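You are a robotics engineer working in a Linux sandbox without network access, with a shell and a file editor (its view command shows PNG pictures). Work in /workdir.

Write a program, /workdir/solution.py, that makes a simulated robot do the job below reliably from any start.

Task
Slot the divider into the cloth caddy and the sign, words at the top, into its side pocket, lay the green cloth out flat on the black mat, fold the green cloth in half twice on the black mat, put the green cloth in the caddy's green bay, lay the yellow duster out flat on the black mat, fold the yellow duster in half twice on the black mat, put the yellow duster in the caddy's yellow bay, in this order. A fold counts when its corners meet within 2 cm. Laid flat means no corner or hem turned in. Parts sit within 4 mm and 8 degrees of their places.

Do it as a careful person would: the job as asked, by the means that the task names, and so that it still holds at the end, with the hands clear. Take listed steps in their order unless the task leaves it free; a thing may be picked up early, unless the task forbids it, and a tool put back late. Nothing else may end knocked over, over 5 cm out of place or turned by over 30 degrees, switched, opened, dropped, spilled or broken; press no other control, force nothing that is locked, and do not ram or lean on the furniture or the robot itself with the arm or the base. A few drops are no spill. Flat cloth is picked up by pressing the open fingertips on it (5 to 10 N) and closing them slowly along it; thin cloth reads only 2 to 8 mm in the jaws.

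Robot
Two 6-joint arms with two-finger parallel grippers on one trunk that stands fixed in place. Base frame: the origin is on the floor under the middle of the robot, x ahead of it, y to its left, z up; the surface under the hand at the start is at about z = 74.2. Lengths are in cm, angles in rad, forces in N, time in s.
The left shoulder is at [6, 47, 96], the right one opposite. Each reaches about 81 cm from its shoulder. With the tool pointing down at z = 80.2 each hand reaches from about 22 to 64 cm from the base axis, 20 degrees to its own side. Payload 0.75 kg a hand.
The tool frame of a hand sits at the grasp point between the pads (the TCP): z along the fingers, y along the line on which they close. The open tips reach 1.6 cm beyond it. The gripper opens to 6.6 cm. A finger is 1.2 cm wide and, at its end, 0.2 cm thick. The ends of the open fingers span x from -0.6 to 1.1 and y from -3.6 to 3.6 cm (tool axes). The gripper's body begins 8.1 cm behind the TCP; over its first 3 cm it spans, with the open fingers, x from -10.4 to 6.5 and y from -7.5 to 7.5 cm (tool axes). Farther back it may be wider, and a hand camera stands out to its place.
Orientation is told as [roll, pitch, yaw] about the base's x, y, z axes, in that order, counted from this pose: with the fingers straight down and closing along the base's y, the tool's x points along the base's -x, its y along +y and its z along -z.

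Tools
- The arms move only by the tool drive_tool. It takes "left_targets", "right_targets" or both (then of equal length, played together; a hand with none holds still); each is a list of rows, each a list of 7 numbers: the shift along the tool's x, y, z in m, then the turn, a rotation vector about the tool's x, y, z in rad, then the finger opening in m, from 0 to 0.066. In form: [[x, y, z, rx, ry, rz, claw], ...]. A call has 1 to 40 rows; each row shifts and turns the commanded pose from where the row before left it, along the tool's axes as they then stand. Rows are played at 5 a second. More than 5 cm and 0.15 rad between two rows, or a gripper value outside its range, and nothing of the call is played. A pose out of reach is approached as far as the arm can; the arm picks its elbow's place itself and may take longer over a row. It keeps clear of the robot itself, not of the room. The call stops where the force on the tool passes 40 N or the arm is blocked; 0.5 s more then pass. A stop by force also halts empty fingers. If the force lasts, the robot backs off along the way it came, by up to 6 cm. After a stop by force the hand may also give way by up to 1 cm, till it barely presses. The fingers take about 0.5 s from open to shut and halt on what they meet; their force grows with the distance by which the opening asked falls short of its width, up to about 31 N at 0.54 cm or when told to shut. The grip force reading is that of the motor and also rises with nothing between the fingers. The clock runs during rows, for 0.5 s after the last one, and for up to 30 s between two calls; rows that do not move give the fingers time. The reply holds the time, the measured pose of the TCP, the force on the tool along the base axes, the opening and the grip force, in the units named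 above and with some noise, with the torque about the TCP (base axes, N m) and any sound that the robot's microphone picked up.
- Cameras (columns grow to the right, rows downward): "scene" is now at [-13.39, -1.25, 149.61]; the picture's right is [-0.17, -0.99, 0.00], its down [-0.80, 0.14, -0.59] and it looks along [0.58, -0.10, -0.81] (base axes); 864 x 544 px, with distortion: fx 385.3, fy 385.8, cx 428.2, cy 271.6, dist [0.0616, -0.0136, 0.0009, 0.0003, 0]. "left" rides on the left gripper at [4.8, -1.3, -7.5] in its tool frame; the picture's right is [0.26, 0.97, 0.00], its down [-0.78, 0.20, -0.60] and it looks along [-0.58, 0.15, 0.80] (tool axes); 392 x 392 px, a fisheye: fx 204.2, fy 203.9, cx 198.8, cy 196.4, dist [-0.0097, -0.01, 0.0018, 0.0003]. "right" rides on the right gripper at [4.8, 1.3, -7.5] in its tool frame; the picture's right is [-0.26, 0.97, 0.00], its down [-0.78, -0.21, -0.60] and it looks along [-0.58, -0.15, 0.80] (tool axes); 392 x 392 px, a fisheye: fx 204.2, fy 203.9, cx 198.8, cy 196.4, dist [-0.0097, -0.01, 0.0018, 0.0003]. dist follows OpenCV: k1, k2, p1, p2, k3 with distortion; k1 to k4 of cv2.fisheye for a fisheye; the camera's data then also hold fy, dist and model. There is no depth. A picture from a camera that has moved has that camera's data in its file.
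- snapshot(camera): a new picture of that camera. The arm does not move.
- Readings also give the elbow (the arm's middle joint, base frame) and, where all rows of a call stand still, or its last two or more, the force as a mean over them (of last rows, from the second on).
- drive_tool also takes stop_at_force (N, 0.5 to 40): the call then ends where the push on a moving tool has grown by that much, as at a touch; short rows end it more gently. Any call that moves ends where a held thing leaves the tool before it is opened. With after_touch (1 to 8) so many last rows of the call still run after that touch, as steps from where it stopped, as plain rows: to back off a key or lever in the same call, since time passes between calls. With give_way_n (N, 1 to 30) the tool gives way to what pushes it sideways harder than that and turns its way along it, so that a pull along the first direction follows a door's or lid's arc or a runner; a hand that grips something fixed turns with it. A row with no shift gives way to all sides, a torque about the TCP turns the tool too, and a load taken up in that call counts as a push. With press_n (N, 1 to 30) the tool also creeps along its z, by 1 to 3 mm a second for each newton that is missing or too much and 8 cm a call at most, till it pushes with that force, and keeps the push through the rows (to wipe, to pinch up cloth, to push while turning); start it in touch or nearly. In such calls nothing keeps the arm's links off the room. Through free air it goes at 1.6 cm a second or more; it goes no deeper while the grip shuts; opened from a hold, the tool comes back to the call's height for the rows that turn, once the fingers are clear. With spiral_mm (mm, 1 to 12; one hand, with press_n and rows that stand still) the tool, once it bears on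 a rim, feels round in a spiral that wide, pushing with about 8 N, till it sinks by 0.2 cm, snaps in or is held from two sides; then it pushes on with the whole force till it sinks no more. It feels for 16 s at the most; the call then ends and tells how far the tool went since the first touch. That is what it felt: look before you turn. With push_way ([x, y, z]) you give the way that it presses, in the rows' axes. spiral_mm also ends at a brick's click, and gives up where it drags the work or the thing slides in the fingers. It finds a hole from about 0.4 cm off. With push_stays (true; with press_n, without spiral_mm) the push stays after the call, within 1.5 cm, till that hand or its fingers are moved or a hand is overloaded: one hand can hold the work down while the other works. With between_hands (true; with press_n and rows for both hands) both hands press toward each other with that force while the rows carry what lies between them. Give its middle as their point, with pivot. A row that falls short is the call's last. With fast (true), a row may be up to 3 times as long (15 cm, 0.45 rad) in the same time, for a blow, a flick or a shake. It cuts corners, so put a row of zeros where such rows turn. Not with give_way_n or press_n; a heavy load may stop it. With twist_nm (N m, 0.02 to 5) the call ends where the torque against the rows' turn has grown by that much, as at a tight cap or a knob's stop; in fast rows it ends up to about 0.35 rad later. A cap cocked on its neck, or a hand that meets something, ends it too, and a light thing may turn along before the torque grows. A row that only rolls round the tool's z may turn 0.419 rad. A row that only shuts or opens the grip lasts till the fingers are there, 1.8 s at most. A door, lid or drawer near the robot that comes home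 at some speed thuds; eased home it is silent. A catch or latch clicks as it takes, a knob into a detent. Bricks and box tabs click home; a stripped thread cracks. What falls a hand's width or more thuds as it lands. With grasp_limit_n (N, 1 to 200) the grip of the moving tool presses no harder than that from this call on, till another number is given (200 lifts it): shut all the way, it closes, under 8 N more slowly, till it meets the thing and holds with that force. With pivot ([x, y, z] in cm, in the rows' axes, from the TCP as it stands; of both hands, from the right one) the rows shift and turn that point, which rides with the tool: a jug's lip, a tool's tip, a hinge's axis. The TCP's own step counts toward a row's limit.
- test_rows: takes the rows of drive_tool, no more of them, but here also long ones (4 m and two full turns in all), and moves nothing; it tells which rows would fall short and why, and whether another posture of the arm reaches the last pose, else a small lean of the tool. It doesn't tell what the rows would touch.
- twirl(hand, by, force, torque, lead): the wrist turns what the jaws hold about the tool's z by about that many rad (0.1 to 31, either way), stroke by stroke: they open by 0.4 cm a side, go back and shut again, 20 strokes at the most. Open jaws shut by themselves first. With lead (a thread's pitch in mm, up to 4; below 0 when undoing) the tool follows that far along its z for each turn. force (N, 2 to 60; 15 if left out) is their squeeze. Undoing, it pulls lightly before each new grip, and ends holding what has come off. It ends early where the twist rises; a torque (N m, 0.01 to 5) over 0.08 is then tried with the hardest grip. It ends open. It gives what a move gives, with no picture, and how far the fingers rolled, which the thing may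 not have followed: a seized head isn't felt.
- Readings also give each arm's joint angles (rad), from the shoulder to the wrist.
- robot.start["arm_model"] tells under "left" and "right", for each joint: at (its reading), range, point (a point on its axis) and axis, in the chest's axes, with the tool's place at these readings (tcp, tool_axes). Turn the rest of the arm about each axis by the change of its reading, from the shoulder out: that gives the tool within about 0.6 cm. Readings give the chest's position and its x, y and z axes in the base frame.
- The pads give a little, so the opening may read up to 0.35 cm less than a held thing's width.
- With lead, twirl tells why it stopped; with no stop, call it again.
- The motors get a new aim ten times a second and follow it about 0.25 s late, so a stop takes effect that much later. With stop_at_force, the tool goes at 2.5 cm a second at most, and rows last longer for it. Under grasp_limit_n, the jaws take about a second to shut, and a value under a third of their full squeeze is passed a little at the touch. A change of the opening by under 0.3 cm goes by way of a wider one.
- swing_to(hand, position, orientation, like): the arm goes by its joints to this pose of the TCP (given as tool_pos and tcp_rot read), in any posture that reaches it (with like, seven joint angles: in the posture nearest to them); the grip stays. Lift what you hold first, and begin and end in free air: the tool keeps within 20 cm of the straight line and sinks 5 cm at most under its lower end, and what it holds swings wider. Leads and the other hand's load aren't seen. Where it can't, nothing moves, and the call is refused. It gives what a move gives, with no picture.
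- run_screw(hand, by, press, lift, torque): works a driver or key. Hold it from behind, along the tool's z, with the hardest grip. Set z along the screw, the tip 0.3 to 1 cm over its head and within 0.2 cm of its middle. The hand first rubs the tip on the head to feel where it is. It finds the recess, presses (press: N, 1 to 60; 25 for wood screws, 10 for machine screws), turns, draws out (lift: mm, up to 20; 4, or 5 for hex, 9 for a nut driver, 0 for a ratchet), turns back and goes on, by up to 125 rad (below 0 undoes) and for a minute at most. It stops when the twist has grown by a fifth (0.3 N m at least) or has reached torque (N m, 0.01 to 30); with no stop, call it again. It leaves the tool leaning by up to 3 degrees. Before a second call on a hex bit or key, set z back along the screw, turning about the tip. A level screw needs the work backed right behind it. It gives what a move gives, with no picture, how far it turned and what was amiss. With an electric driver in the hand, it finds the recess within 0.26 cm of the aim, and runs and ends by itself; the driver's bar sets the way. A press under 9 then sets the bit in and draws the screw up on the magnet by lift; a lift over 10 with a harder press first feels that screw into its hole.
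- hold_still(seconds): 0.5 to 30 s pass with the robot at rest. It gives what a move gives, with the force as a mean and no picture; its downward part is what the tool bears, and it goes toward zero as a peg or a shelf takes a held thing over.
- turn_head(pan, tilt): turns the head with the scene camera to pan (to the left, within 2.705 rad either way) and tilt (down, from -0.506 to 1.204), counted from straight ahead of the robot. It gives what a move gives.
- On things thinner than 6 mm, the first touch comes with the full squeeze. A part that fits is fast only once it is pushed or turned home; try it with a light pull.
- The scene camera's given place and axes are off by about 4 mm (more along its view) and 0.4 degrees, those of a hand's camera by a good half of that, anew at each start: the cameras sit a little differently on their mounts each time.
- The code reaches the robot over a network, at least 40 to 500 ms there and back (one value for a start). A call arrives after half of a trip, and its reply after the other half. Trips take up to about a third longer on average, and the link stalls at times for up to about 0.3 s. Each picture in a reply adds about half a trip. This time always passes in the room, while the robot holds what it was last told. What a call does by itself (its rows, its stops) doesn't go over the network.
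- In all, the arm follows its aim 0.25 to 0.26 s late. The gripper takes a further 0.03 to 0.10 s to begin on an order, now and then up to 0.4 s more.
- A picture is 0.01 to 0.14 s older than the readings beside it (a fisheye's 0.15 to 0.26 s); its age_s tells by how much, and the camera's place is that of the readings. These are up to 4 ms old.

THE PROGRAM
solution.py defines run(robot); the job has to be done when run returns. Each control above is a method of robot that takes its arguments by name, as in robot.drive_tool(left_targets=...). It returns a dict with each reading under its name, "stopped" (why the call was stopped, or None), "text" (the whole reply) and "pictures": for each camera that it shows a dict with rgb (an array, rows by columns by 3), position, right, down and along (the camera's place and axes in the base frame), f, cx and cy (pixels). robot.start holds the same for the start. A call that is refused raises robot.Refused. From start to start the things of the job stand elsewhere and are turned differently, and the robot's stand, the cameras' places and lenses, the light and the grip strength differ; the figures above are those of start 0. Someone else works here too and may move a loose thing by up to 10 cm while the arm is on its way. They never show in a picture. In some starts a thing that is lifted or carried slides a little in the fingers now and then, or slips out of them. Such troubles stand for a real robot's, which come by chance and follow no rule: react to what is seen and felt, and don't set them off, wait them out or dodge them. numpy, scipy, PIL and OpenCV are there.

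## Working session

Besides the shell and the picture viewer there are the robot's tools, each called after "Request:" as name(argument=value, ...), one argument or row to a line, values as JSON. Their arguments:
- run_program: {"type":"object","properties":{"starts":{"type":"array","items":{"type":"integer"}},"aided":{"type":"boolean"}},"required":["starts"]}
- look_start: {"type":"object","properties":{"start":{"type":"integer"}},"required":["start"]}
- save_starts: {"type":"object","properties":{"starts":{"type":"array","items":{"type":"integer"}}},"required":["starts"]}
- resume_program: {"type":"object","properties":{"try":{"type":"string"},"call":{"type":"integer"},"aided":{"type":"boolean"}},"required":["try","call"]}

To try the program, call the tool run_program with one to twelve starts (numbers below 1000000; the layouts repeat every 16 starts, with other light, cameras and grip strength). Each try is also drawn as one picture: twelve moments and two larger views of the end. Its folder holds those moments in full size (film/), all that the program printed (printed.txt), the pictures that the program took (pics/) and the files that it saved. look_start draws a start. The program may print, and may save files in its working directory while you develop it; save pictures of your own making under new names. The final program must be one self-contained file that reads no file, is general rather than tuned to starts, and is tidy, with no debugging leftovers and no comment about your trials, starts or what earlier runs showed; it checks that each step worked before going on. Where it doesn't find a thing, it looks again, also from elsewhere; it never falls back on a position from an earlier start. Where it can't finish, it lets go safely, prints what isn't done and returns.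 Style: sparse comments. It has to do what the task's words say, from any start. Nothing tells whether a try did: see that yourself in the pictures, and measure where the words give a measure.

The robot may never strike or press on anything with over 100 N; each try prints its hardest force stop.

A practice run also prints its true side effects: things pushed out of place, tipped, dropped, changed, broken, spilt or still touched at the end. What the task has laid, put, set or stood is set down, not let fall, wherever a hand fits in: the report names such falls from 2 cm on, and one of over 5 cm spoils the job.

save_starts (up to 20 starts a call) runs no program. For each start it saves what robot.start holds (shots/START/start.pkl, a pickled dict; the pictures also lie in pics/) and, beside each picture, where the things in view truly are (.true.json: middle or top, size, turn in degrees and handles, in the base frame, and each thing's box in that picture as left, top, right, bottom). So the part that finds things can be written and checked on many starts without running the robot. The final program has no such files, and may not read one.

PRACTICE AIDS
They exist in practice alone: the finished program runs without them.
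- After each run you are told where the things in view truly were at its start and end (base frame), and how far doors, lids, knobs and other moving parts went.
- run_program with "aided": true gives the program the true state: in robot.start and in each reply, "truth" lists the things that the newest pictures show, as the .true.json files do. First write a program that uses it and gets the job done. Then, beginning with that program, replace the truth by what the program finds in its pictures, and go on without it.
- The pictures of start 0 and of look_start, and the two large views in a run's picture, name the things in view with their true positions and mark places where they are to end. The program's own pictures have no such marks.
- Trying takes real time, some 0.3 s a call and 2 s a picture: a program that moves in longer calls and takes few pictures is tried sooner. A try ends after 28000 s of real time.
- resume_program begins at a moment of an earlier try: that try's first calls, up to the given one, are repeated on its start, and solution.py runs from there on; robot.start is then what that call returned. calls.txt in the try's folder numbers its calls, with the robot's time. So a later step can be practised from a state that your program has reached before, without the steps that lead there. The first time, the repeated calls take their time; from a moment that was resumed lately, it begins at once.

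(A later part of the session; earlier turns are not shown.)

```bash
cd /workdir; cat src/h_spread.py src/f_outline.py; cat dev/p_x.py dev/p_h.py
```

```text
class Spreader:
    """Opens a cloth out: what trails when it is drawn over the mat is always one of its corners or hems."""

    def __init__(self, hands, colour, side, thickness):
        self.hands, self.world, self.rig = hands, hands.world, hands.rig
        self.colour, self.side, self.thickness = colour, side, thickness
        mat = self.world.mat.pos
        self.near = mat[0] - MAT_SIZE[0] / 2 + 2.0
        self.middle = mat[1] + np.clip(-mat[1], -1.5, 1.5)
        self.rng = np.random.default_rng(0)
        self.doubtful, self.stale, self.smoothed, self.crosswise, self.open_corner = [], 0, 0, False, None

    def square(self, outline):
        """The corners of the spread cloth, anticlockwise from the near right one, and by how much each falls short."""
        box = cv2.boxPoints(cv2.minAreaRect(outline.points.astype(np.float32)))
        box = np.array(sorted(box, key=lambda p: angle_of(p - outline.centre)), float)
        sides = np.linalg.norm(box - np.roll(box, 1, 0), axis=1)
        short = -outline.inside(box)
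        P('   square', round(outline.area / self.side ** 2, 3), sides[:2], short, self.world.on_mat(outline))
        spread = outline.area > 0.92 * self.side ** 2 and np.abs(sides - self.side).max() < 1.8 and short.max() < 3
        return (box, short) if spread and self.world.on_mat(outline, 0.5) else (None, None)

    @staticmethod
    def bulge(outline, a, b):
        return np.abs((outline.between(a, b) - a.xy) @ left_of(unit(b.xy - a.xy))).max()

    def hems(self, outline):
        """Pairs of corners that seem to be the ends of one hem, the likeliest first."""
        found = []
        for a, b in product(outline.corners, repeat=2):
            length = norm(a.xy - b.xy) / self.side
            if 0.72 < length < 1.07 and len(outline.between(a, b)) * outline.plan.step < 1.25 * length * self.side:
                nearness = left_of(unit(b.xy - a.xy))[0]
                score = a.quality + b.quality + 0.2 * abs(nearness) - 3 * max(0.97 - length, 0) - 0.15 * self.bulge(outline, a, b)
                score -= 0.5 * sum(norm(c.xy - xy) < 6 for c in (a, b) for xy in self.doubtful)
                if score > 0.3 and (nearness > -0.5 or not self.hands.held):
                    found.append((score + self.rng.uniform(0, 0.1), a, b))
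        return sorted(found, key=lambda f: -f[0])

    def hem_pinches(self, outline):
        hands, rig = self.hands, self.rig
        held, hands.held, pair = hands.held, {}, None
        for score, a, b in self.hems(outline)[:3]:
            P('   hem', round(score, 2), a.xy, b.xy)
            left, right = (a, b) if a.xy[1] > b.xy[1] else (b, a)
            pair = pair or hands.together(hands.edge_pinches(rig.left, outline, left, left is a),
                                          hands.edge_pinches(rig.right, outline, right, right is a))
        hands.held = held
        return pair

    def tip_pinch(self, arm, outline, depth, partner=None):
        """A pinch at the corner that lies farthest by the measure depth."""
        farthest = max((depth(c.xy) for c in outline.corners), default=0)
        found = []
        for corner in outline.corners:
            # seen from the head, raised folds look like corners on the far side
            hidden = max(-corner.inward @ unit(corner.xy), 0) * (outline.area < 0.4 * self.side ** 2 and partner is None)
            cost = 0.4 * (farthest - depth(corner.xy)) - corner.sharpness + hidden + self.rng.uniform(0, 0.2)
            # held exactly on its diagonal, a cloth hides one free corner under the other
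            opposite = partner is not None and norm(corner.xy - partner) > self.side + 6.5
            for ahead in (True, False) if cost < 2 else ():
                options = {"offsets": (5.0, 6.0, 4.0)} if opposite else {}
                for pinch in self.hands.edge_pinches(arm, outline, corner, ahead, **options)[:1]:
                    towards = 0 if partner is None else pinch.along @ unit(partner - pinch.point)
                    found.append((cost + 0.6 * pinch.cost - 0.5 * towards, pinch))
        return min(found, key=lambda f: f[0])[1] if found else None

    def take_one_layer(self, pinches, outline):
        """Where an edge pinch has caught several layers, a light one farther in takes only the top one."""
        hands, again = self.hands, []
        hands.take(pinches, outline, self.colour)
        for p in pinches:
            pose = p.pose.shifted(-2.2 * p.outer * unit(at(p.pose.axes[:, 1], 0.0)) + at(p.along, 0.0) * 1.5)
            if p.arm.width > 0.18 + 1.3 * self.thickness and p.arm.reaches(pose) and hands.room(p.arm, pose) > 0.8:
                again.append(Pinch(p.arm, pose, p.point, 0.0, p.along))
                again[-1].outer, again[-1].offset, again[-1].bite = p.outer, p.offset + 1.5, 5.7
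        if again:
            hands.let_go(*(p.arm for p in again))
            hands.take(again, outline, self.colour, 8.0)

    def any_pinch(self, outline):
        """A pinch somewhere on the cloth, for when no corner can be had."""
        hands, plan = self.hands, outline.plan
        spots = plan.xy[outline.field > min(2.5, 0.6 * outline.field.max())]
        for spot in spots[self.rng.permutation(len(spots))[:25]]:
            for arm, yaw in product(self.rig.arms, (0.0, np.pi / 2)):
                pinches = hands.ridge_pinches(arm, at(spot, SURFACE + 0.9), heading(self.world.caddy.yaw + yaw), 0.0, 5.5)
                if pinches and spot[0] > self.world.edge + 3:
                    return pinches[0]
        raise Mishap("the cloth is out of reach")

    def trail(self, arm):
        """One hand lets the cloth hang free and draws it out along the table."""
        hands, here, x = self.hands, arm.goal, self.near + 7.5
        top = self.side * 1.41
        if arm is self.rig.left:
            first, way = max(self.world.mat.pos[1] - 12, -12), ((0, top), (14, top - 14), (28, 12), (38, 4), (44, 2))
        else:
            first, way = self.world.mat.pos[1] + 10, ((-6, top), (0, top - 10), (-8, 14), (-16, 4), (-19, 2))
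        tips = [np.array([x, first + y, SURFACE + z]) for y, z in way]
        tips = [at(here.tip + share * (tips[0] - here.tip), SURFACE + z) for share, z in ((0.1, 16), (0.5, top - 5))] + tips
        path = [arm.reaching(tips[0], here.facing)]
        path += [arm.reaching(tip, -arm.side * max(abs(arm.bearing(tip)), 0.9), 0.15) for tip in tips[1:]]
        hands.carry({arm: path[:3]}, 20, rest=4)
        hands.carry({arm: path[3:]}, 20)
        self.crosswise = False
        if arm is self.rig.right:
            hands.let_go(arm)

    def spread(self):
        """Both hands let the cloth hang free, pull it taut and draw it onto the mat."""
        hands, arms = self.hands, self.rig.arms
        span = norm(arms[0].goal.tip - arms[1].goal.tip) - 0.3
        hang = np.array([self.near + 6, self.middle, SURFACE + self.side + 3])
        facings = hands.hang(hang, span)
        while span < 1.41 * self.side - 2:
            span += 2.0
            hands.both([hands.pair(hang, span, facings)], 8, rest=1)
            P('   span', round(span, 1), round(hands.span(), 1))
            if span - hands.span() > 0.8:
                break
        span = hands.span() - 0.6
        is_hem = abs(span + sum(p.offset for p in hands.held.values()) - self.side) < 3
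        length = np.interp(span, [self.side - 2, 1.41 * self.side - 5], [self.side - 1.5, 0.75 * self.side])
        # a pinched hem stays turned in unless it leads the way
        leading = np.array([hands.held[arm].outer * arm.goal.axes[0, 1] for arm in arms])
        towards = is_hem and (leading < 0).all()
        if towards:
            end = self.near + 1.5
            way = [(end + x, SURFACE + z, cant) for x, z, cant in (
                (length + 4, length + 2, -1), (length - 1, length - 2, -1), (0.6 * length, 0.58 * length, -1),
                (0.3 * length, 0.22 * length, -0.6), (3, 2.5, 0), (0, 1.2, 0))]
        else:
            end = self.near + length + 0.8
            way = [(x, z, cant * (x < end - 5)) for x, z, cant in hands.over_edge(length, end, 1.2)]
        middle = self.middle - is_hem * (hands.held[arms[0]].offset - hands.held[arms[1]].offset) / 2
        while middle < self.middle + 8 and hands.room(arms[1], hands.pair(at([end, middle], SURFACE), span, facings)[1].opened(4.5)) < 1.0:
            middle += 0.5
        pairs = [hands.pair(np.array([x, middle, z]), span, facings, cant=0.3 * cant) for x, z, cant in way]
        P('   spread', round(span, 1), 'hem', is_hem, 'leading', leading, 'middle', middle)
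        hands.both(pairs[:1], 15, rest=3)
        hands.both(pairs[1:], [20] * (len(pairs) - 2) + [10])
        self.doubtful = [arm.goal.tip[:2] for arm, lead in zip(arms, leading) if (lead < 0) != towards]
        self.crosswise = not is_hem
        if is_hem:
            hands.let_go(*arms)

    def strokes(self, arm, corner, centre):
        """Ways of stroking out over a corner, the best first."""
        for skew in (0.0, 0.3, -0.3, 0.55, -0.55):
            outward = heading(angle_of(corner - centre) + skew)
            start = corner + 1.9 * unit(centre - corner) - 3.0 * outward
            found = []
            for p in self.hands.ridge_pinches(arm, at(start, SURFACE), left_of(outward), 0.0, 0.6, cant=-X.scant):
                end, p.along = p.pose.shifted(at(2.8 * outward, 0.0), 6.2), outward
                if self.hands.room(arm, end) > 0.5 and arm.reaches(end):
                    found.append(p)
            if found:
                break
        return found

    def smooth(self, outline, corners, short):
        for pair in ((3, 0), (2, 1)):
            options = [self.strokes(arm, corners[k], corners.mean(0)) for arm, k in zip(self.rig.arms, pair) if short[k] > X.short]
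            pinches = len(options) > 1 and self.hands.together(*options) or [found[0] for found in options if found][:1]
            P('   smooth', [len(found) for found in options], len(pinches))
            if pinches:
                self.hands.stroke(pinches, outline, self.colour)

    def open_further(self, outline):
        hands, rig, held = self.hands, self.rig, list(self.hands.held)
        share, hint, self.open_corner, self.smoothed = outline.area / self.side ** 2, self.open_corner, None, 0
        self.stale = 0 if share > 0.8 else self.stale
        pinches = self.hem_pinches(outline) if share > 0.48 and len(held) != 1 and self.stale < 2 else None
        if pinches:
            self.stale += 1
            hands.let_go(*held)
            self.take_one_layer(pinches, outline)
            return self.spread()
        if held:
            keeper = min(held[::-1], key=lambda arm: hands.held[arm].offset > 3.5 or not hands.held[arm].outer)
            hold = keeper.goal.tip[:2]
            hands.let_go(*(arm for arm in held if arm is not keeper))
            pinch = self.tip_pinch(rig.other(keeper), outline, (lambda xy: -xy[0]) if self.crosswise else lambda xy: norm(xy - hold), hold)
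            if pinch is None or norm(pinch.point - hold) < 14 or len(hands.missed) > 1:
                return hands.let_go(keeper)
            self.take_one_layer([pinch], outline) if self.crosswise else hands.take([pinch], outline, self.colour)
            return self.spread()
        self.stale = 0
        pinch = len(hands.missed) < 3 and self.tip_pinch(rig.left, outline, lambda xy: 0.0 if hint is None else -norm(xy - hint))
        if pinch and (hint is not None or share > 0.4):
            self.take_one_layer([pinch], outline)
        else:
            pinch = pinch or self.any_pinch(outline)
            hands.take([pinch], outline, self.colour)
        return self.trail(pinch.arm)

    def carry_on(self):
        """After a mishap: a corner that is still held is kept for the next step."""
        hands = self.hands
        try:
            hands.lift_free()
            if len(hands.held) == 1:
                arm, = hands.held
                if arm.goal.tip[2] > SURFACE + 5:
                    hands.stand_by()
                    self.trail(arm)
                return
        except Mishap:
            pass
        hands.recover()

    def work_on(self, outline):
        """Takes the next step towards a flat cloth; gives its corners once it is."""
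        corners, short = (None, None) if self.hands.held else self.square(outline)
        if corners is not None:
            measure(TOP[0], 'flat%d' % self.smoothed, outline); P('M   short', short)
            if short.max() > X.short and self.smoothed < X.smooth:
                self.smoothed += 1
                return self.smooth(outline, corners, short)
            if short.max() < X.accept:
                return corners
        self.open_further(outline)
        return None


class Corner:
    """A convex point of an outline, with the directions of the edges that leave it."""

    def __init__(self, outline, index):
        self.index = index
        lines, bend = [], 0.0
        for way in (1, -1):
            points = outline.stretch(index + 3 * way, index + 15 * way)
            middle = points.mean(0)
            _, spread, axes = np.linalg.svd(points - middle)
            lines.append((middle, axes[0] * np.sign(axes[0] @ (points[-1] - points[0]))))
            bend += spread[1] / np.sqrt(len(points))
        (a, self.ahead), (b, self.behind) = lines
        self.angle = float(np.arccos(np.clip(self.ahead @ self.behind, -1, 1)))
        self.xy = outline.points[index]
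        meet = a + self.ahead * np.linalg.lstsq(np.c_[self.ahead, -self.behind], b - a, rcond=None)[0][0]
        blunt = norm(meet - self.xy)
        if blunt < 0.8:
            self.xy = meet
        self.inward = unit(self.ahead + self.behind)
        self.quality = float(np.exp(-((self.angle - np.pi / 2) / 0.4) ** 2 - (blunt / 0.9) ** 2 - (bend / 0.25) ** 2))
        self.sharpness = float(np.clip((2.2 - outline.wedge(index)) / 0.8, 0, 1))


class Outline:
    """A cloth seen from above; its points run anticlockwise, a grid step apart."""

    def __init__(self, plan, mask, z):
        self.plan, self.mask, self.z = plan, mask, z
        self.area = mask.sum() * plan.step ** 2
        self.centre = plan.xy[mask].mean(0)
        self.field = plan.distance(~mask) - plan.distance(mask)
        rim = max(cv2.findContours(mask.astype(np.uint8), cv2.RETR_EXTERNAL, cv2.CHAIN_APPROX_NONE)[0], key=len)
        points = ndi.gaussian_filter1d(plan.low + rim[:, 0, ::-1] * plan.step, 1.0, axis=0, mode="wrap")
        if cv2.contourArea(points.astype(np.float32), True) < 0:
            points = points[::-1]
        points = np.vstack([points, points[:1]])
        way = np.r_[0, np.cumsum(np.linalg.norm(np.diff(points, axis=0), axis=1))]
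        self.points = np.stack([np.interp(np.arange(0, way[-1], plan.step), way, p) for p in points.T], 1)
        into, onward = self.points - np.roll(self.points, 8, 0), np.roll(self.points, -8, 0) - self.points
        turning = wrap(np.arctan2(onward[:, 1], onward[:, 0]) - np.arctan2(into[:, 1], into[:, 0]))
        peaks = (turning == ndi.maximum_filter1d(turning, 15, mode="wrap")) & (turning > 0.45)
        self.corners = [Corner(self, int(k)) for k in np.flatnonzero(peaks)]

    def stretch(self, first, last):
        way = 1 if last >= first else -1
        return self.points[np.arange(first, last + way, way) % len(self.points)]

    def wedge(self, index):
        a, tip, b = self.points[(index + np.array([-8, 0, 8])) % len(self.points)]
        return float(np.arccos(np.clip(unit(a - tip) @ unit(b - tip), -1, 1)))

    def corner_near(self, xy, within=3.0):
        near = [c for c in self.corners if norm(c.xy - xy) < within]
        return min(near, key=lambda c: norm(c.xy - xy) - 2 * c.sharpness, default=None)

    def between(self, a, b):
        return self.stretch(a.index, a.index + (b.index - a.index) % len(self.points))

    def inside(self, xy):
        """Distance from the rim, negative outside."""
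        return self.plan.value(self.field, xy, -9.0)

    def between_rims(self, xy, way):
        """How far along way from xy the cloth begins and ends, on a few lines side by side."""
        steps = np.arange(-30, 30, 0.1)
        lines = (self.inside(xy + aside * left_of(way) + np.outer(steps, way)).ravel() > 0 for aside in np.arange(-3, 3.1, 1.0))
        return np.array([steps[line][[0, -1]] for line in lines if line.any()])

    def rim(self, xy, inward):
        """Where a line coming inward past xy first meets the cloth."""
        line = xy + np.outer(np.arange(-3.5, 4, 0.1), inward)
        depth = self.inside(line)
        enters = np.flatnonzero((depth[:-1] <= 0) & (depth[1:] > 0))
        return line[enters[0]] + 0.05 * inward if len(enters) else None


def cloth_share(view, colour):
    """For each pixel, how much of it the cloth covers; NaN where the fingers hide the view."""
    rgb = view.rgb.astype(np.float32) * (TABLE_COLOUR / view.balance).astype(np.float32)
    rough = view.classes == colour
    core, rest = morph(rough, cv2.MORPH_ERODE, 1), ~morph(rough, cv2.MORPH_DILATE, 1) & (view.classes > 0)

    def nearby(where):
        weight = cv2.GaussianBlur(where.astype(np.float32), (0, 0), 1.5)[..., None]
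        return cv2.GaussianBlur(rgb * where[..., None], (0, 0), 1.5) / np.maximum(weight, 1e-4), weight[..., 0] > 0.01

    (cloth, has_cloth), (ground, has_ground) = nearby(core), nearby(rest)
    share = ((rgb - ground) * (cloth - ground)).sum(-1) / np.maximum(((cloth - ground) ** 2).sum(-1), 1)
    share = np.where(has_cloth & has_ground & ~core & ~rest, np.clip(share, 0, 1), rough)
    return np.where(view.classes > 0, share, np.nan).astype(np.float32)
@guarded
def run(robot):
    rig=Rig(robot); w=World(rig); rig.park(); w.survey(); w.calibrate(); f=Fitter(w); f.place(f.divider); f.place(f.sign)
    h=Hands(w); cloth(h,GREEN); cloth(h,YELLOW)
@guarded
def run(robot):
    rig=Rig(robot); w=World(rig); rig.park(); w.survey(); w.calibrate(); f=Fitter(w); f.place(f.divider); f.place(f.sign)
    cloth(Hands(w),(GREEN,YELLOW)[START%2])
```

```bash
cd /workdir; cat src/d_world.py; cat src/a_geom.py
```

```text
MAT_SIZE = (39.0, 37.0)
TRAY_SIZE = (37.64, 18.64, 4.0)
TRAY_FLOOR = 0.2
BAY_SIZE = 17.4
BAY_OFFSET = {GREEN: -9.6, YELLOW: 9.62}
LABEL_SIZE = (3.96, 10.97)
POCKET, POCKET_SIZE = np.array([0, -10.31, 1.4]), (5.76, 2.0, 2.8)
FINGER = ((1.9, -0.9, 0.9, 0.5), (-2.5, -1.3, 1.5, 2.6), (-3.5, -1.5, 2.3, 4.5), (-6, -2.2, 2.3, 5), (-9, -2.5, 2.0, 5))


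class Trouble(Exception):
    pass


def blobs(mask, least):
    """Connected regions of at least so many pixels, largest first."""
    count, labels, stats, _ = cv2.connectedComponentsWithStats(mask.astype(np.uint8), connectivity=4)
    order = 1 + np.argsort(-stats[1:, cv2.CC_STAT_AREA])
    return [labels == k for k in order[:12] if stats[k, cv2.CC_STAT_AREA] >= least]


def disc(radius):
    return cv2.getStructuringElement(cv2.MORPH_ELLIPSE, (2 * int(radius) + 1,) * 2)


def morph(mask, operation, radius):
    return cv2.morphologyEx(mask.astype(np.uint8), operation, disc(radius)) > 0


def finger_mask(view, tool, width):
    mask = np.zeros(view.rgb.shape[:2], np.uint8)
    for side in (-1, 1):
        rings = np.array([[[x, side * (width / 2 + y), z] for x, y in ((x0, -0.15), (x1, -0.15), (x1, y1), (x0, y1))]
                          for z, x0, x1, y1 in FINGER])
        for a, b in zip(rings, rings[1:]):
            for t in np.arange(4) / 4:
                corners = np.vstack([a + (b - a) * t, a + (b - a) * (t + 0.25)])
                cv2.fillConvexPoly(mask, cv2.convexHull(view.project(tool @ corners).astype(np.int32)), 1)
    rows, columns = np.indices(mask.shape)
    return (mask > 0) | (np.hypot(columns - view.centre[0], rows - view.centre[1]) > view.focal[0]) | (
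        rows > view.centre[1] + 0.75 * view.focal[1])


class Plan:
    """A top-down grid over the table."""

    def __init__(self, low, high, step):
        self.low, self.step = np.array(low, float), step
        self.xy = np.stack(np.meshgrid(*(np.arange(a, b, step) for a, b in zip(low, high)), indexing="ij"), -1)

    def classes(self, view, z):
        pixels = view.project(at(self.xy, z)).astype(np.float32)
        return cv2.remap(view.classes, pixels, None, cv2.INTER_NEAREST, borderMode=cv2.BORDER_CONSTANT)

    def cell(self, xy):
        return (np.asarray(xy)[..., :2] - self.low) / self.step

    def value(self, grid, xy, outside=0.0):
        return sample(grid.astype(np.float32), self.cell(xy)[..., ::-1], outside)

    def fill(self, polygon):
        mask = np.zeros(self.xy.shape[:2], np.uint8)
        cv2.fillPoly(mask, [np.round(self.cell(polygon)[:, ::-1] * 8).astype(np.int32)], 1, shift=3)
        return mask > 0

    def distance(self, mask):
        return cv2.distanceTransform((~mask).astype(np.uint8), cv2.DIST_L2, 5) * self.step


def rectangle(pose, size, margin=0.0):
    return (pose @ at(np.array([[-1, -1], [1, -1], [1, 1], [-1, 1]]) * (np.array(size[:2]) / 2 + margin), 0.0))[:, :2]


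def box_distance(points, pose, size):
    beyond = np.abs(pose.inverse() @ points) - np.asarray(size) / 2
    return float((np.linalg.norm(np.maximum(beyond, 0), axis=-1) + np.minimum(beyond.max(-1), 0)).min())


def planar(pose, x):
    return pose.twisted(np.r_[x[0], x[1], 0, 0, 0, x[2]])


def mat_edges():
    return Edges.rectangle(np.zeros(3), MAT_SIZE, DARK, TABLE, 0.7)


def caddy_edges(eye):
    labels = [Edges.rectangle([x, 0, 0.26], LABEL_SIZE, colour, WHITE, 0.5) for colour, x in BAY_OFFSET.items()]
    return Edges(Edges.silhouette(np.array([0, 0, 1.82]), TRAY_SIZE, eye, WHITE, TABLE | DARK, 0.6, foot=0.05),
                 Edges.silhouette(POCKET, POCKET_SIZE, eye, WHITE, TABLE, 0.4, foot=0.05), *labels)


class World:
    """Cameras and the things that stay: table, mat and caddy."""

    def __init__(self, rig):
        self.rig, self.robot = rig, rig.robot
        self.plan = Plan((12, -85), (92, 85), 0.25)
        self.balance = {}
        self.head_error = np.zeros(6)
        self.mat = self.caddy = self.table = self.edge = self.gaze = None
        self.fitted = []

    def view(self, camera):
        view = View(self.robot.snapshot(camera=camera)["pictures"][camera])
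        colour = table_colour(view.rgb)
        self.balance[camera] = self.balance.get(camera, TABLE_COLOUR) if colour is None else colour
        view.balance = self.balance[camera]
        view.classes = classify(view.rgb, view.balance)
        return view

    def overview(self):
        view = self.view("scene")
        view.pos, view.axes = view.pos + self.head_error[:3], turn(self.head_error[3:]) @ view.axes
        return view

    def landmarks(self, eye):
        parts = [(mat_edges(), self.mat), (caddy_edges(self.caddy.inverse() @ eye), self.caddy)]
        parts += [(plate.edges(self.caddy @ plate.seat, eye, 0.6), self.caddy @ plate.seat) for plate in self.fitted[:1]]
        return Edges(*(edges.moved(pose.pos, pose.axes) for edges, pose in parts))

    def caddy_gap(self, points):
        """Clearance of points from the caddy's walls and its pocket."""
        x, y, z = TRAY_SIZE
        walls = [((0, k * (y / 2 - 0.3)), (x, 0.6, z)) for k in (-1, 1)] + [((k * (x / 2 - 0.3), 0), (0.6, y, z)) for k in (-1, 1)]
        gaps = [box_distance(points, self.caddy @ level(xy, 1.8, 0.0), size) for xy, size in walls]
        return min(gaps + [box_distance(points, self.caddy @ Pose(POCKET), POCKET_SIZE)])

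    def bay(self, colour):
        return self.caddy @ Pose([BAY_OFFSET[colour], 0, TRAY_FLOOR])

    def on_mat(self, outline, margin=0.0):
        return (np.abs(self.mat.inverse() @ at(outline.points, SURFACE))[:, :2] < np.array(MAT_SIZE) / 2 + margin).all()

    def glance(self, pan, tilt):
        self.rig.note(self.robot.turn_head(pan=self.gaze[0] + pan, tilt=min(self.gaze[1] + tilt, 1.2)))

    def survey(self):
        for self.gaze in ((0.0, 0.9), (0.0, 1.05), (0.3, 0.85), (-0.3, 0.85)):
            self.glance(0.0, 0.0)
            if self.find_fixtures(self.view("scene")):
                return
        raise Trouble("the mat and the caddy were not found")

    def find_fixtures(self, view):
        plan = self.plan
        classes = plan.classes(view, SURFACE)
        blue = blobs(morph(classes == TABLE, cv2.MORPH_OPEN, 2), 1500)
        if not blue:
            return False
        top = cv2.boxPoints(cv2.minAreaRect(plan.xy[np.any(blue, 0)].astype(np.float32)))
        self.table = plan.fill(top)
        self.edge = plan.xy[self.table & (np.abs(plan.xy[..., 1]) < 15), 0].min()
        dark = blobs(morph(morph(self.table & (classes == DARK), cv2.MORPH_CLOSE, 2), cv2.MORPH_OPEN, 4), 9000)
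        caddy = self.spot_caddy(view)
        if not dark or caddy is None:
            return False
        centre, _, degrees = cv2.minAreaRect(plan.xy[dark[0]].astype(np.float32))
        mat = level(centre, SURFACE, caddy.yaw + wrap(np.radians(degrees) - caddy.yaw, np.pi / 2))
        x, fitted, _ = fit_edges(view, lambda x: mat_edges(), lambda x: lambda p: view.project(planar(mat, x) @ p),
                                 np.zeros(3), [1, 1, 0.05], (8, 4, 2))
        mat, own = planar(mat, x), (mat_edges(), caddy_edges(caddy.inverse() @ view.pos))

        def projector(x):
            # the caddy's points are told from the mat's by their height
            return lambda p: view.project(np.where(p[:, 2:] < -50, planar(mat, x[6:9]) @ (p + 100 * UP), planar(caddy, x[9:]) @ p),
                                          view.pos + x[:3], turn(x[3:6]) @ view.axes)

        both = Edges(own[0].moved(-100 * UP, np.eye(3)), own[1])
        x, fitted, _ = fit_edges(view, lambda x: both, projector, np.zeros(12),
                                 np.r_[[0.8] * 3, [0.012] * 3, [3, 3, 0.1] * 2], (4, 3, 2, 2))
        self.head_error, self.mat, self.caddy = x[:6], planar(mat, x[6:9]), planar(caddy, x[9:])
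        return fitted > 0.5 * len(both.points)

    def spot_caddy(self, view):
        plan = self.plan
        white = blobs(morph(self.table & (plan.classes(view, SURFACE + 2) == WHITE), cv2.MORPH_OPEN, 1), 3000)
        classes = plan.classes(view, SURFACE + TRAY_FLOOR)
        for region in white:
            inside = plan.fill(cv2.convexHull(plan.xy[region].astype(np.float32))[:, 0])
            labels = [blobs(inside & (classes == colour), 200) for colour in (GREEN, YELLOW)]
            if all(labels):
                green, yellow = (plan.xy[found[0]].mean(0) for found in labels)
                return level((green + yellow) / 2, SURFACE, angle_of(yellow - green))
        return None

    def track_caddy(self, view):
        """Follows the caddy in an overview, in case it was moved."""
        edges = caddy_edges(self.caddy.inverse() @ view.pos)
        best = None
        for guess in (self.caddy, self.spot_caddy(view)):
            if guess is not None:
                x, fitted, _ = fit_edges(view, lambda x: edges, lambda x: lambda p: view.project(planar(guess, x) @ p),
                                         np.zeros(3), [2, 2, 0.1], (8, 4, 2, 2))
                if best is None or fitted > best[0] + 10:
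                    best = fitted, planar(guess, x)
        change = self.caddy.twist_to(best[1])
        if best[0] > 70 and (norm(change[:3]) > 0.25 or abs(change[5]) > 0.012):
            self.caddy = best[1]

    def close_up(self, arm, rough=False, learn=True):
        """A picture from a hand, placed by the mat and the caddy where they show."""
        view = self.view(arm.name)
        view.unmasked = view.classes.copy()
        view.classes[finger_mask(view, arm.read, arm.width)] = 0
        mount = arm.read.inverse() @ Pose(view.pos, view.axes)
        basis = arm.error_basis(arm.read)
        expected = basis @ arm.offsets

        def camera(x):
            return arm.read.twisted(x) @ mount

        def projector(x):
            lens = camera(x)
            return lambda p: view.project(p, lens.pos, lens.axes)

        edges = self.landmarks(camera(expected).pos)
        spread, reaches = ([1.5] * 3 + [0.12] * 3, (32, 20, 12, 6, 3, 2, 2)) if rough else ([1.0] * 3 + [0.04] * 3, (9, 5, 3, 2, 2))
        x, view.fitted, covariance = fit_edges(view, lambda x: edges, projector, expected, spread, reaches)
        view.surprise = x - expected
        plausible = rough or (norm(view.surprise[:3]) < 1.0 and norm(view.surprise[3:]) < 0.05)
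        if view.fitted < (90 if rough else 40) or not plausible:
            x, view.fitted = expected, 0
        elif learn and view.fitted >= 90:
            arm.learn(x, covariance / 12)
        lens = camera(x)
        view.pos, view.axes = lens.pos, lens.axes
        view.tool = arm.pose.twisted(x - basis @ arm.offsets)
        return view

    def calibrate(self):
        rig, mat = self.rig, self.mat.pos
        for arm in rig.arms:
            inward = -arm.side * np.pi / 2
            stations = [(mat[0] - 12, 12, 21, 0.6, 0.15), (mat[0] - 12, 13, 14, 1.0, 0.0), (mat[0] + 4, 19, 15, 0.9, 0.3),
                        (mat[0] - 9, 6, 15, 0.55, 0.4), (mat[0] - 10, 16, 16, 0.15, 0.0)]
            seen = 0
            for x, aside, height, facing, lean in stations:
                pose = Pose([x, mat[1] + arm.side * aside, SURFACE + height], hand_axes(facing * inward, lean), OPEN)
                while not arm.reaches(pose, slack=0.5):
                    pose = pose.shifted(unit(at(arm.shoulder - pose.pos, 0.0)))
                rig.move({arm: pose}, rest=1)
                seen += self.close_up(arm, rough=seen < 3).fitted > 0
            rig.park(arm)
            if seen < 2:
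                raise Trouble(f"the {arm.name} hand's camera did not find the mat")
import re
from itertools import islice, product

import cv2
import numpy as np
from scipy import ndimage as ndi
from scipy.optimize import least_squares
from scipy.spatial.transform import Rotation

UP = np.array([0.0, 0.0, 1.0])
POINT_DOWN = np.diag([-1.0, 1.0, -1.0])


def unit(v):
    v = np.asarray(v, float)
    return v / np.maximum(np.linalg.norm(v, axis=-1, keepdims=True), 1e-9)


def norm(v):
    return float(np.linalg.norm(v))


def turn(vector):
    return cv2.Rodrigues(np.asarray(vector, float))[0]


def turn_of(matrix):
    return Rotation.from_matrix(matrix).as_rotvec()


def wrap(angle, period=2 * np.pi):
    return (angle + period / 2) % period - period / 2


def at(xy, z):
    xy = np.asarray(xy, float)[..., :2]
    return np.concatenate([xy, np.broadcast_to(z, xy.shape[:-1])[..., None]], -1)


def heading(angle):
    return np.array([np.cos(angle), np.sin(angle)])


def angle_of(v):
    return float(np.arctan2(v[1], v[0]))


def left_of(v):
    return np.array([-v[1], v[0]])


class View:
    """A picture with its camera model."""

    def __init__(self, picture):
        self.rgb = np.asarray(picture["rgb"])
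        self.pos = np.array(picture["position"], float)
        u, _, vt = np.linalg.svd(np.array([picture[k] for k in ("right", "down", "along")], float).T)
        self.axes = u @ vt
        self.focal = np.array([picture["f"], picture.get("fy", picture["f"])], float)
        self.centre = np.array([picture["cx"], picture["cy"]], float)
        self.dist = np.array(picture["dist"], float)
        self.fisheye = picture["model"] == "fisheye"

    def project(self, points, pos=None, axes=None):
        p = (np.asarray(points, float) - (self.pos if pos is None else pos)) @ (self.axes if axes is None else axes)
        k = self.dist
        if self.fisheye:
            r = np.maximum(np.hypot(p[..., 0], p[..., 1]), 1e-9)
            t = np.arctan2(r, p[..., 2])
            s = np.minimum(t * t, 3.0)
            xy = p[..., :2] * (t * (1 + s * (k[0] + s * (k[1] + s * (k[2] + s * k[3])))) / r)[..., None]
        else:
            x, y = np.moveaxis(p[..., :2] / np.maximum(p[..., 2:], 1e-3), -1, 0)
            s = np.minimum(x * x + y * y, 3.0)
            g = 1 + s * (k[0] + s * (k[1] + s * k[4]))
            xy = np.stack([x * g + 2 * k[2] * x * y + k[3] * (s + 2 * x * x),
                           y * g + k[2] * (s + 2 * y * y) + 2 * k[3] * x * y], -1)
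        return xy * self.focal + self.centre

    def rays(self, pixels):
        pixels = np.asarray(pixels, float)
        xy = (pixels.reshape(-1, 2) - self.centre) / self.focal
        k = self.dist
        if self.fisheye:
            r = np.maximum(np.linalg.norm(xy, axis=1), 1e-9)
            t = r
            for _ in range(5):
                s = t * t
                t = r / (1 + s * (k[0] + s * (k[1] + s * (k[2] + s * k[3]))))
            d = np.c_[xy * (np.sin(t) / r)[:, None], np.cos(t)]
        else:
            d = unit(at(cv2.undistortPoints(xy[:, None], np.eye(3), k)[:, 0], 1.0))
        return (d @ self.axes.T).reshape(pixels.shape[:-1] + (3,))

    def on_plane(self, pixels, z):
        d = self.rays(pixels)
        return self.pos + d * ((z - self.pos[2]) / np.minimum(d[..., 2], -0.02))[..., None]


def sample(image, pixels, outside=0.0):
    pixels = np.asarray(pixels, np.float32)
    grid = pixels if pixels.ndim == 3 else pixels.reshape(-1, 1, 2)
    out = cv2.remap(image, np.ascontiguousarray(grid), None, cv2.INTER_LINEAR,
                    borderMode=cv2.BORDER_CONSTANT, borderValue=(outside,) * 3)
    return out.reshape(pixels.shape[:-1] + image.shape[2:])
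```

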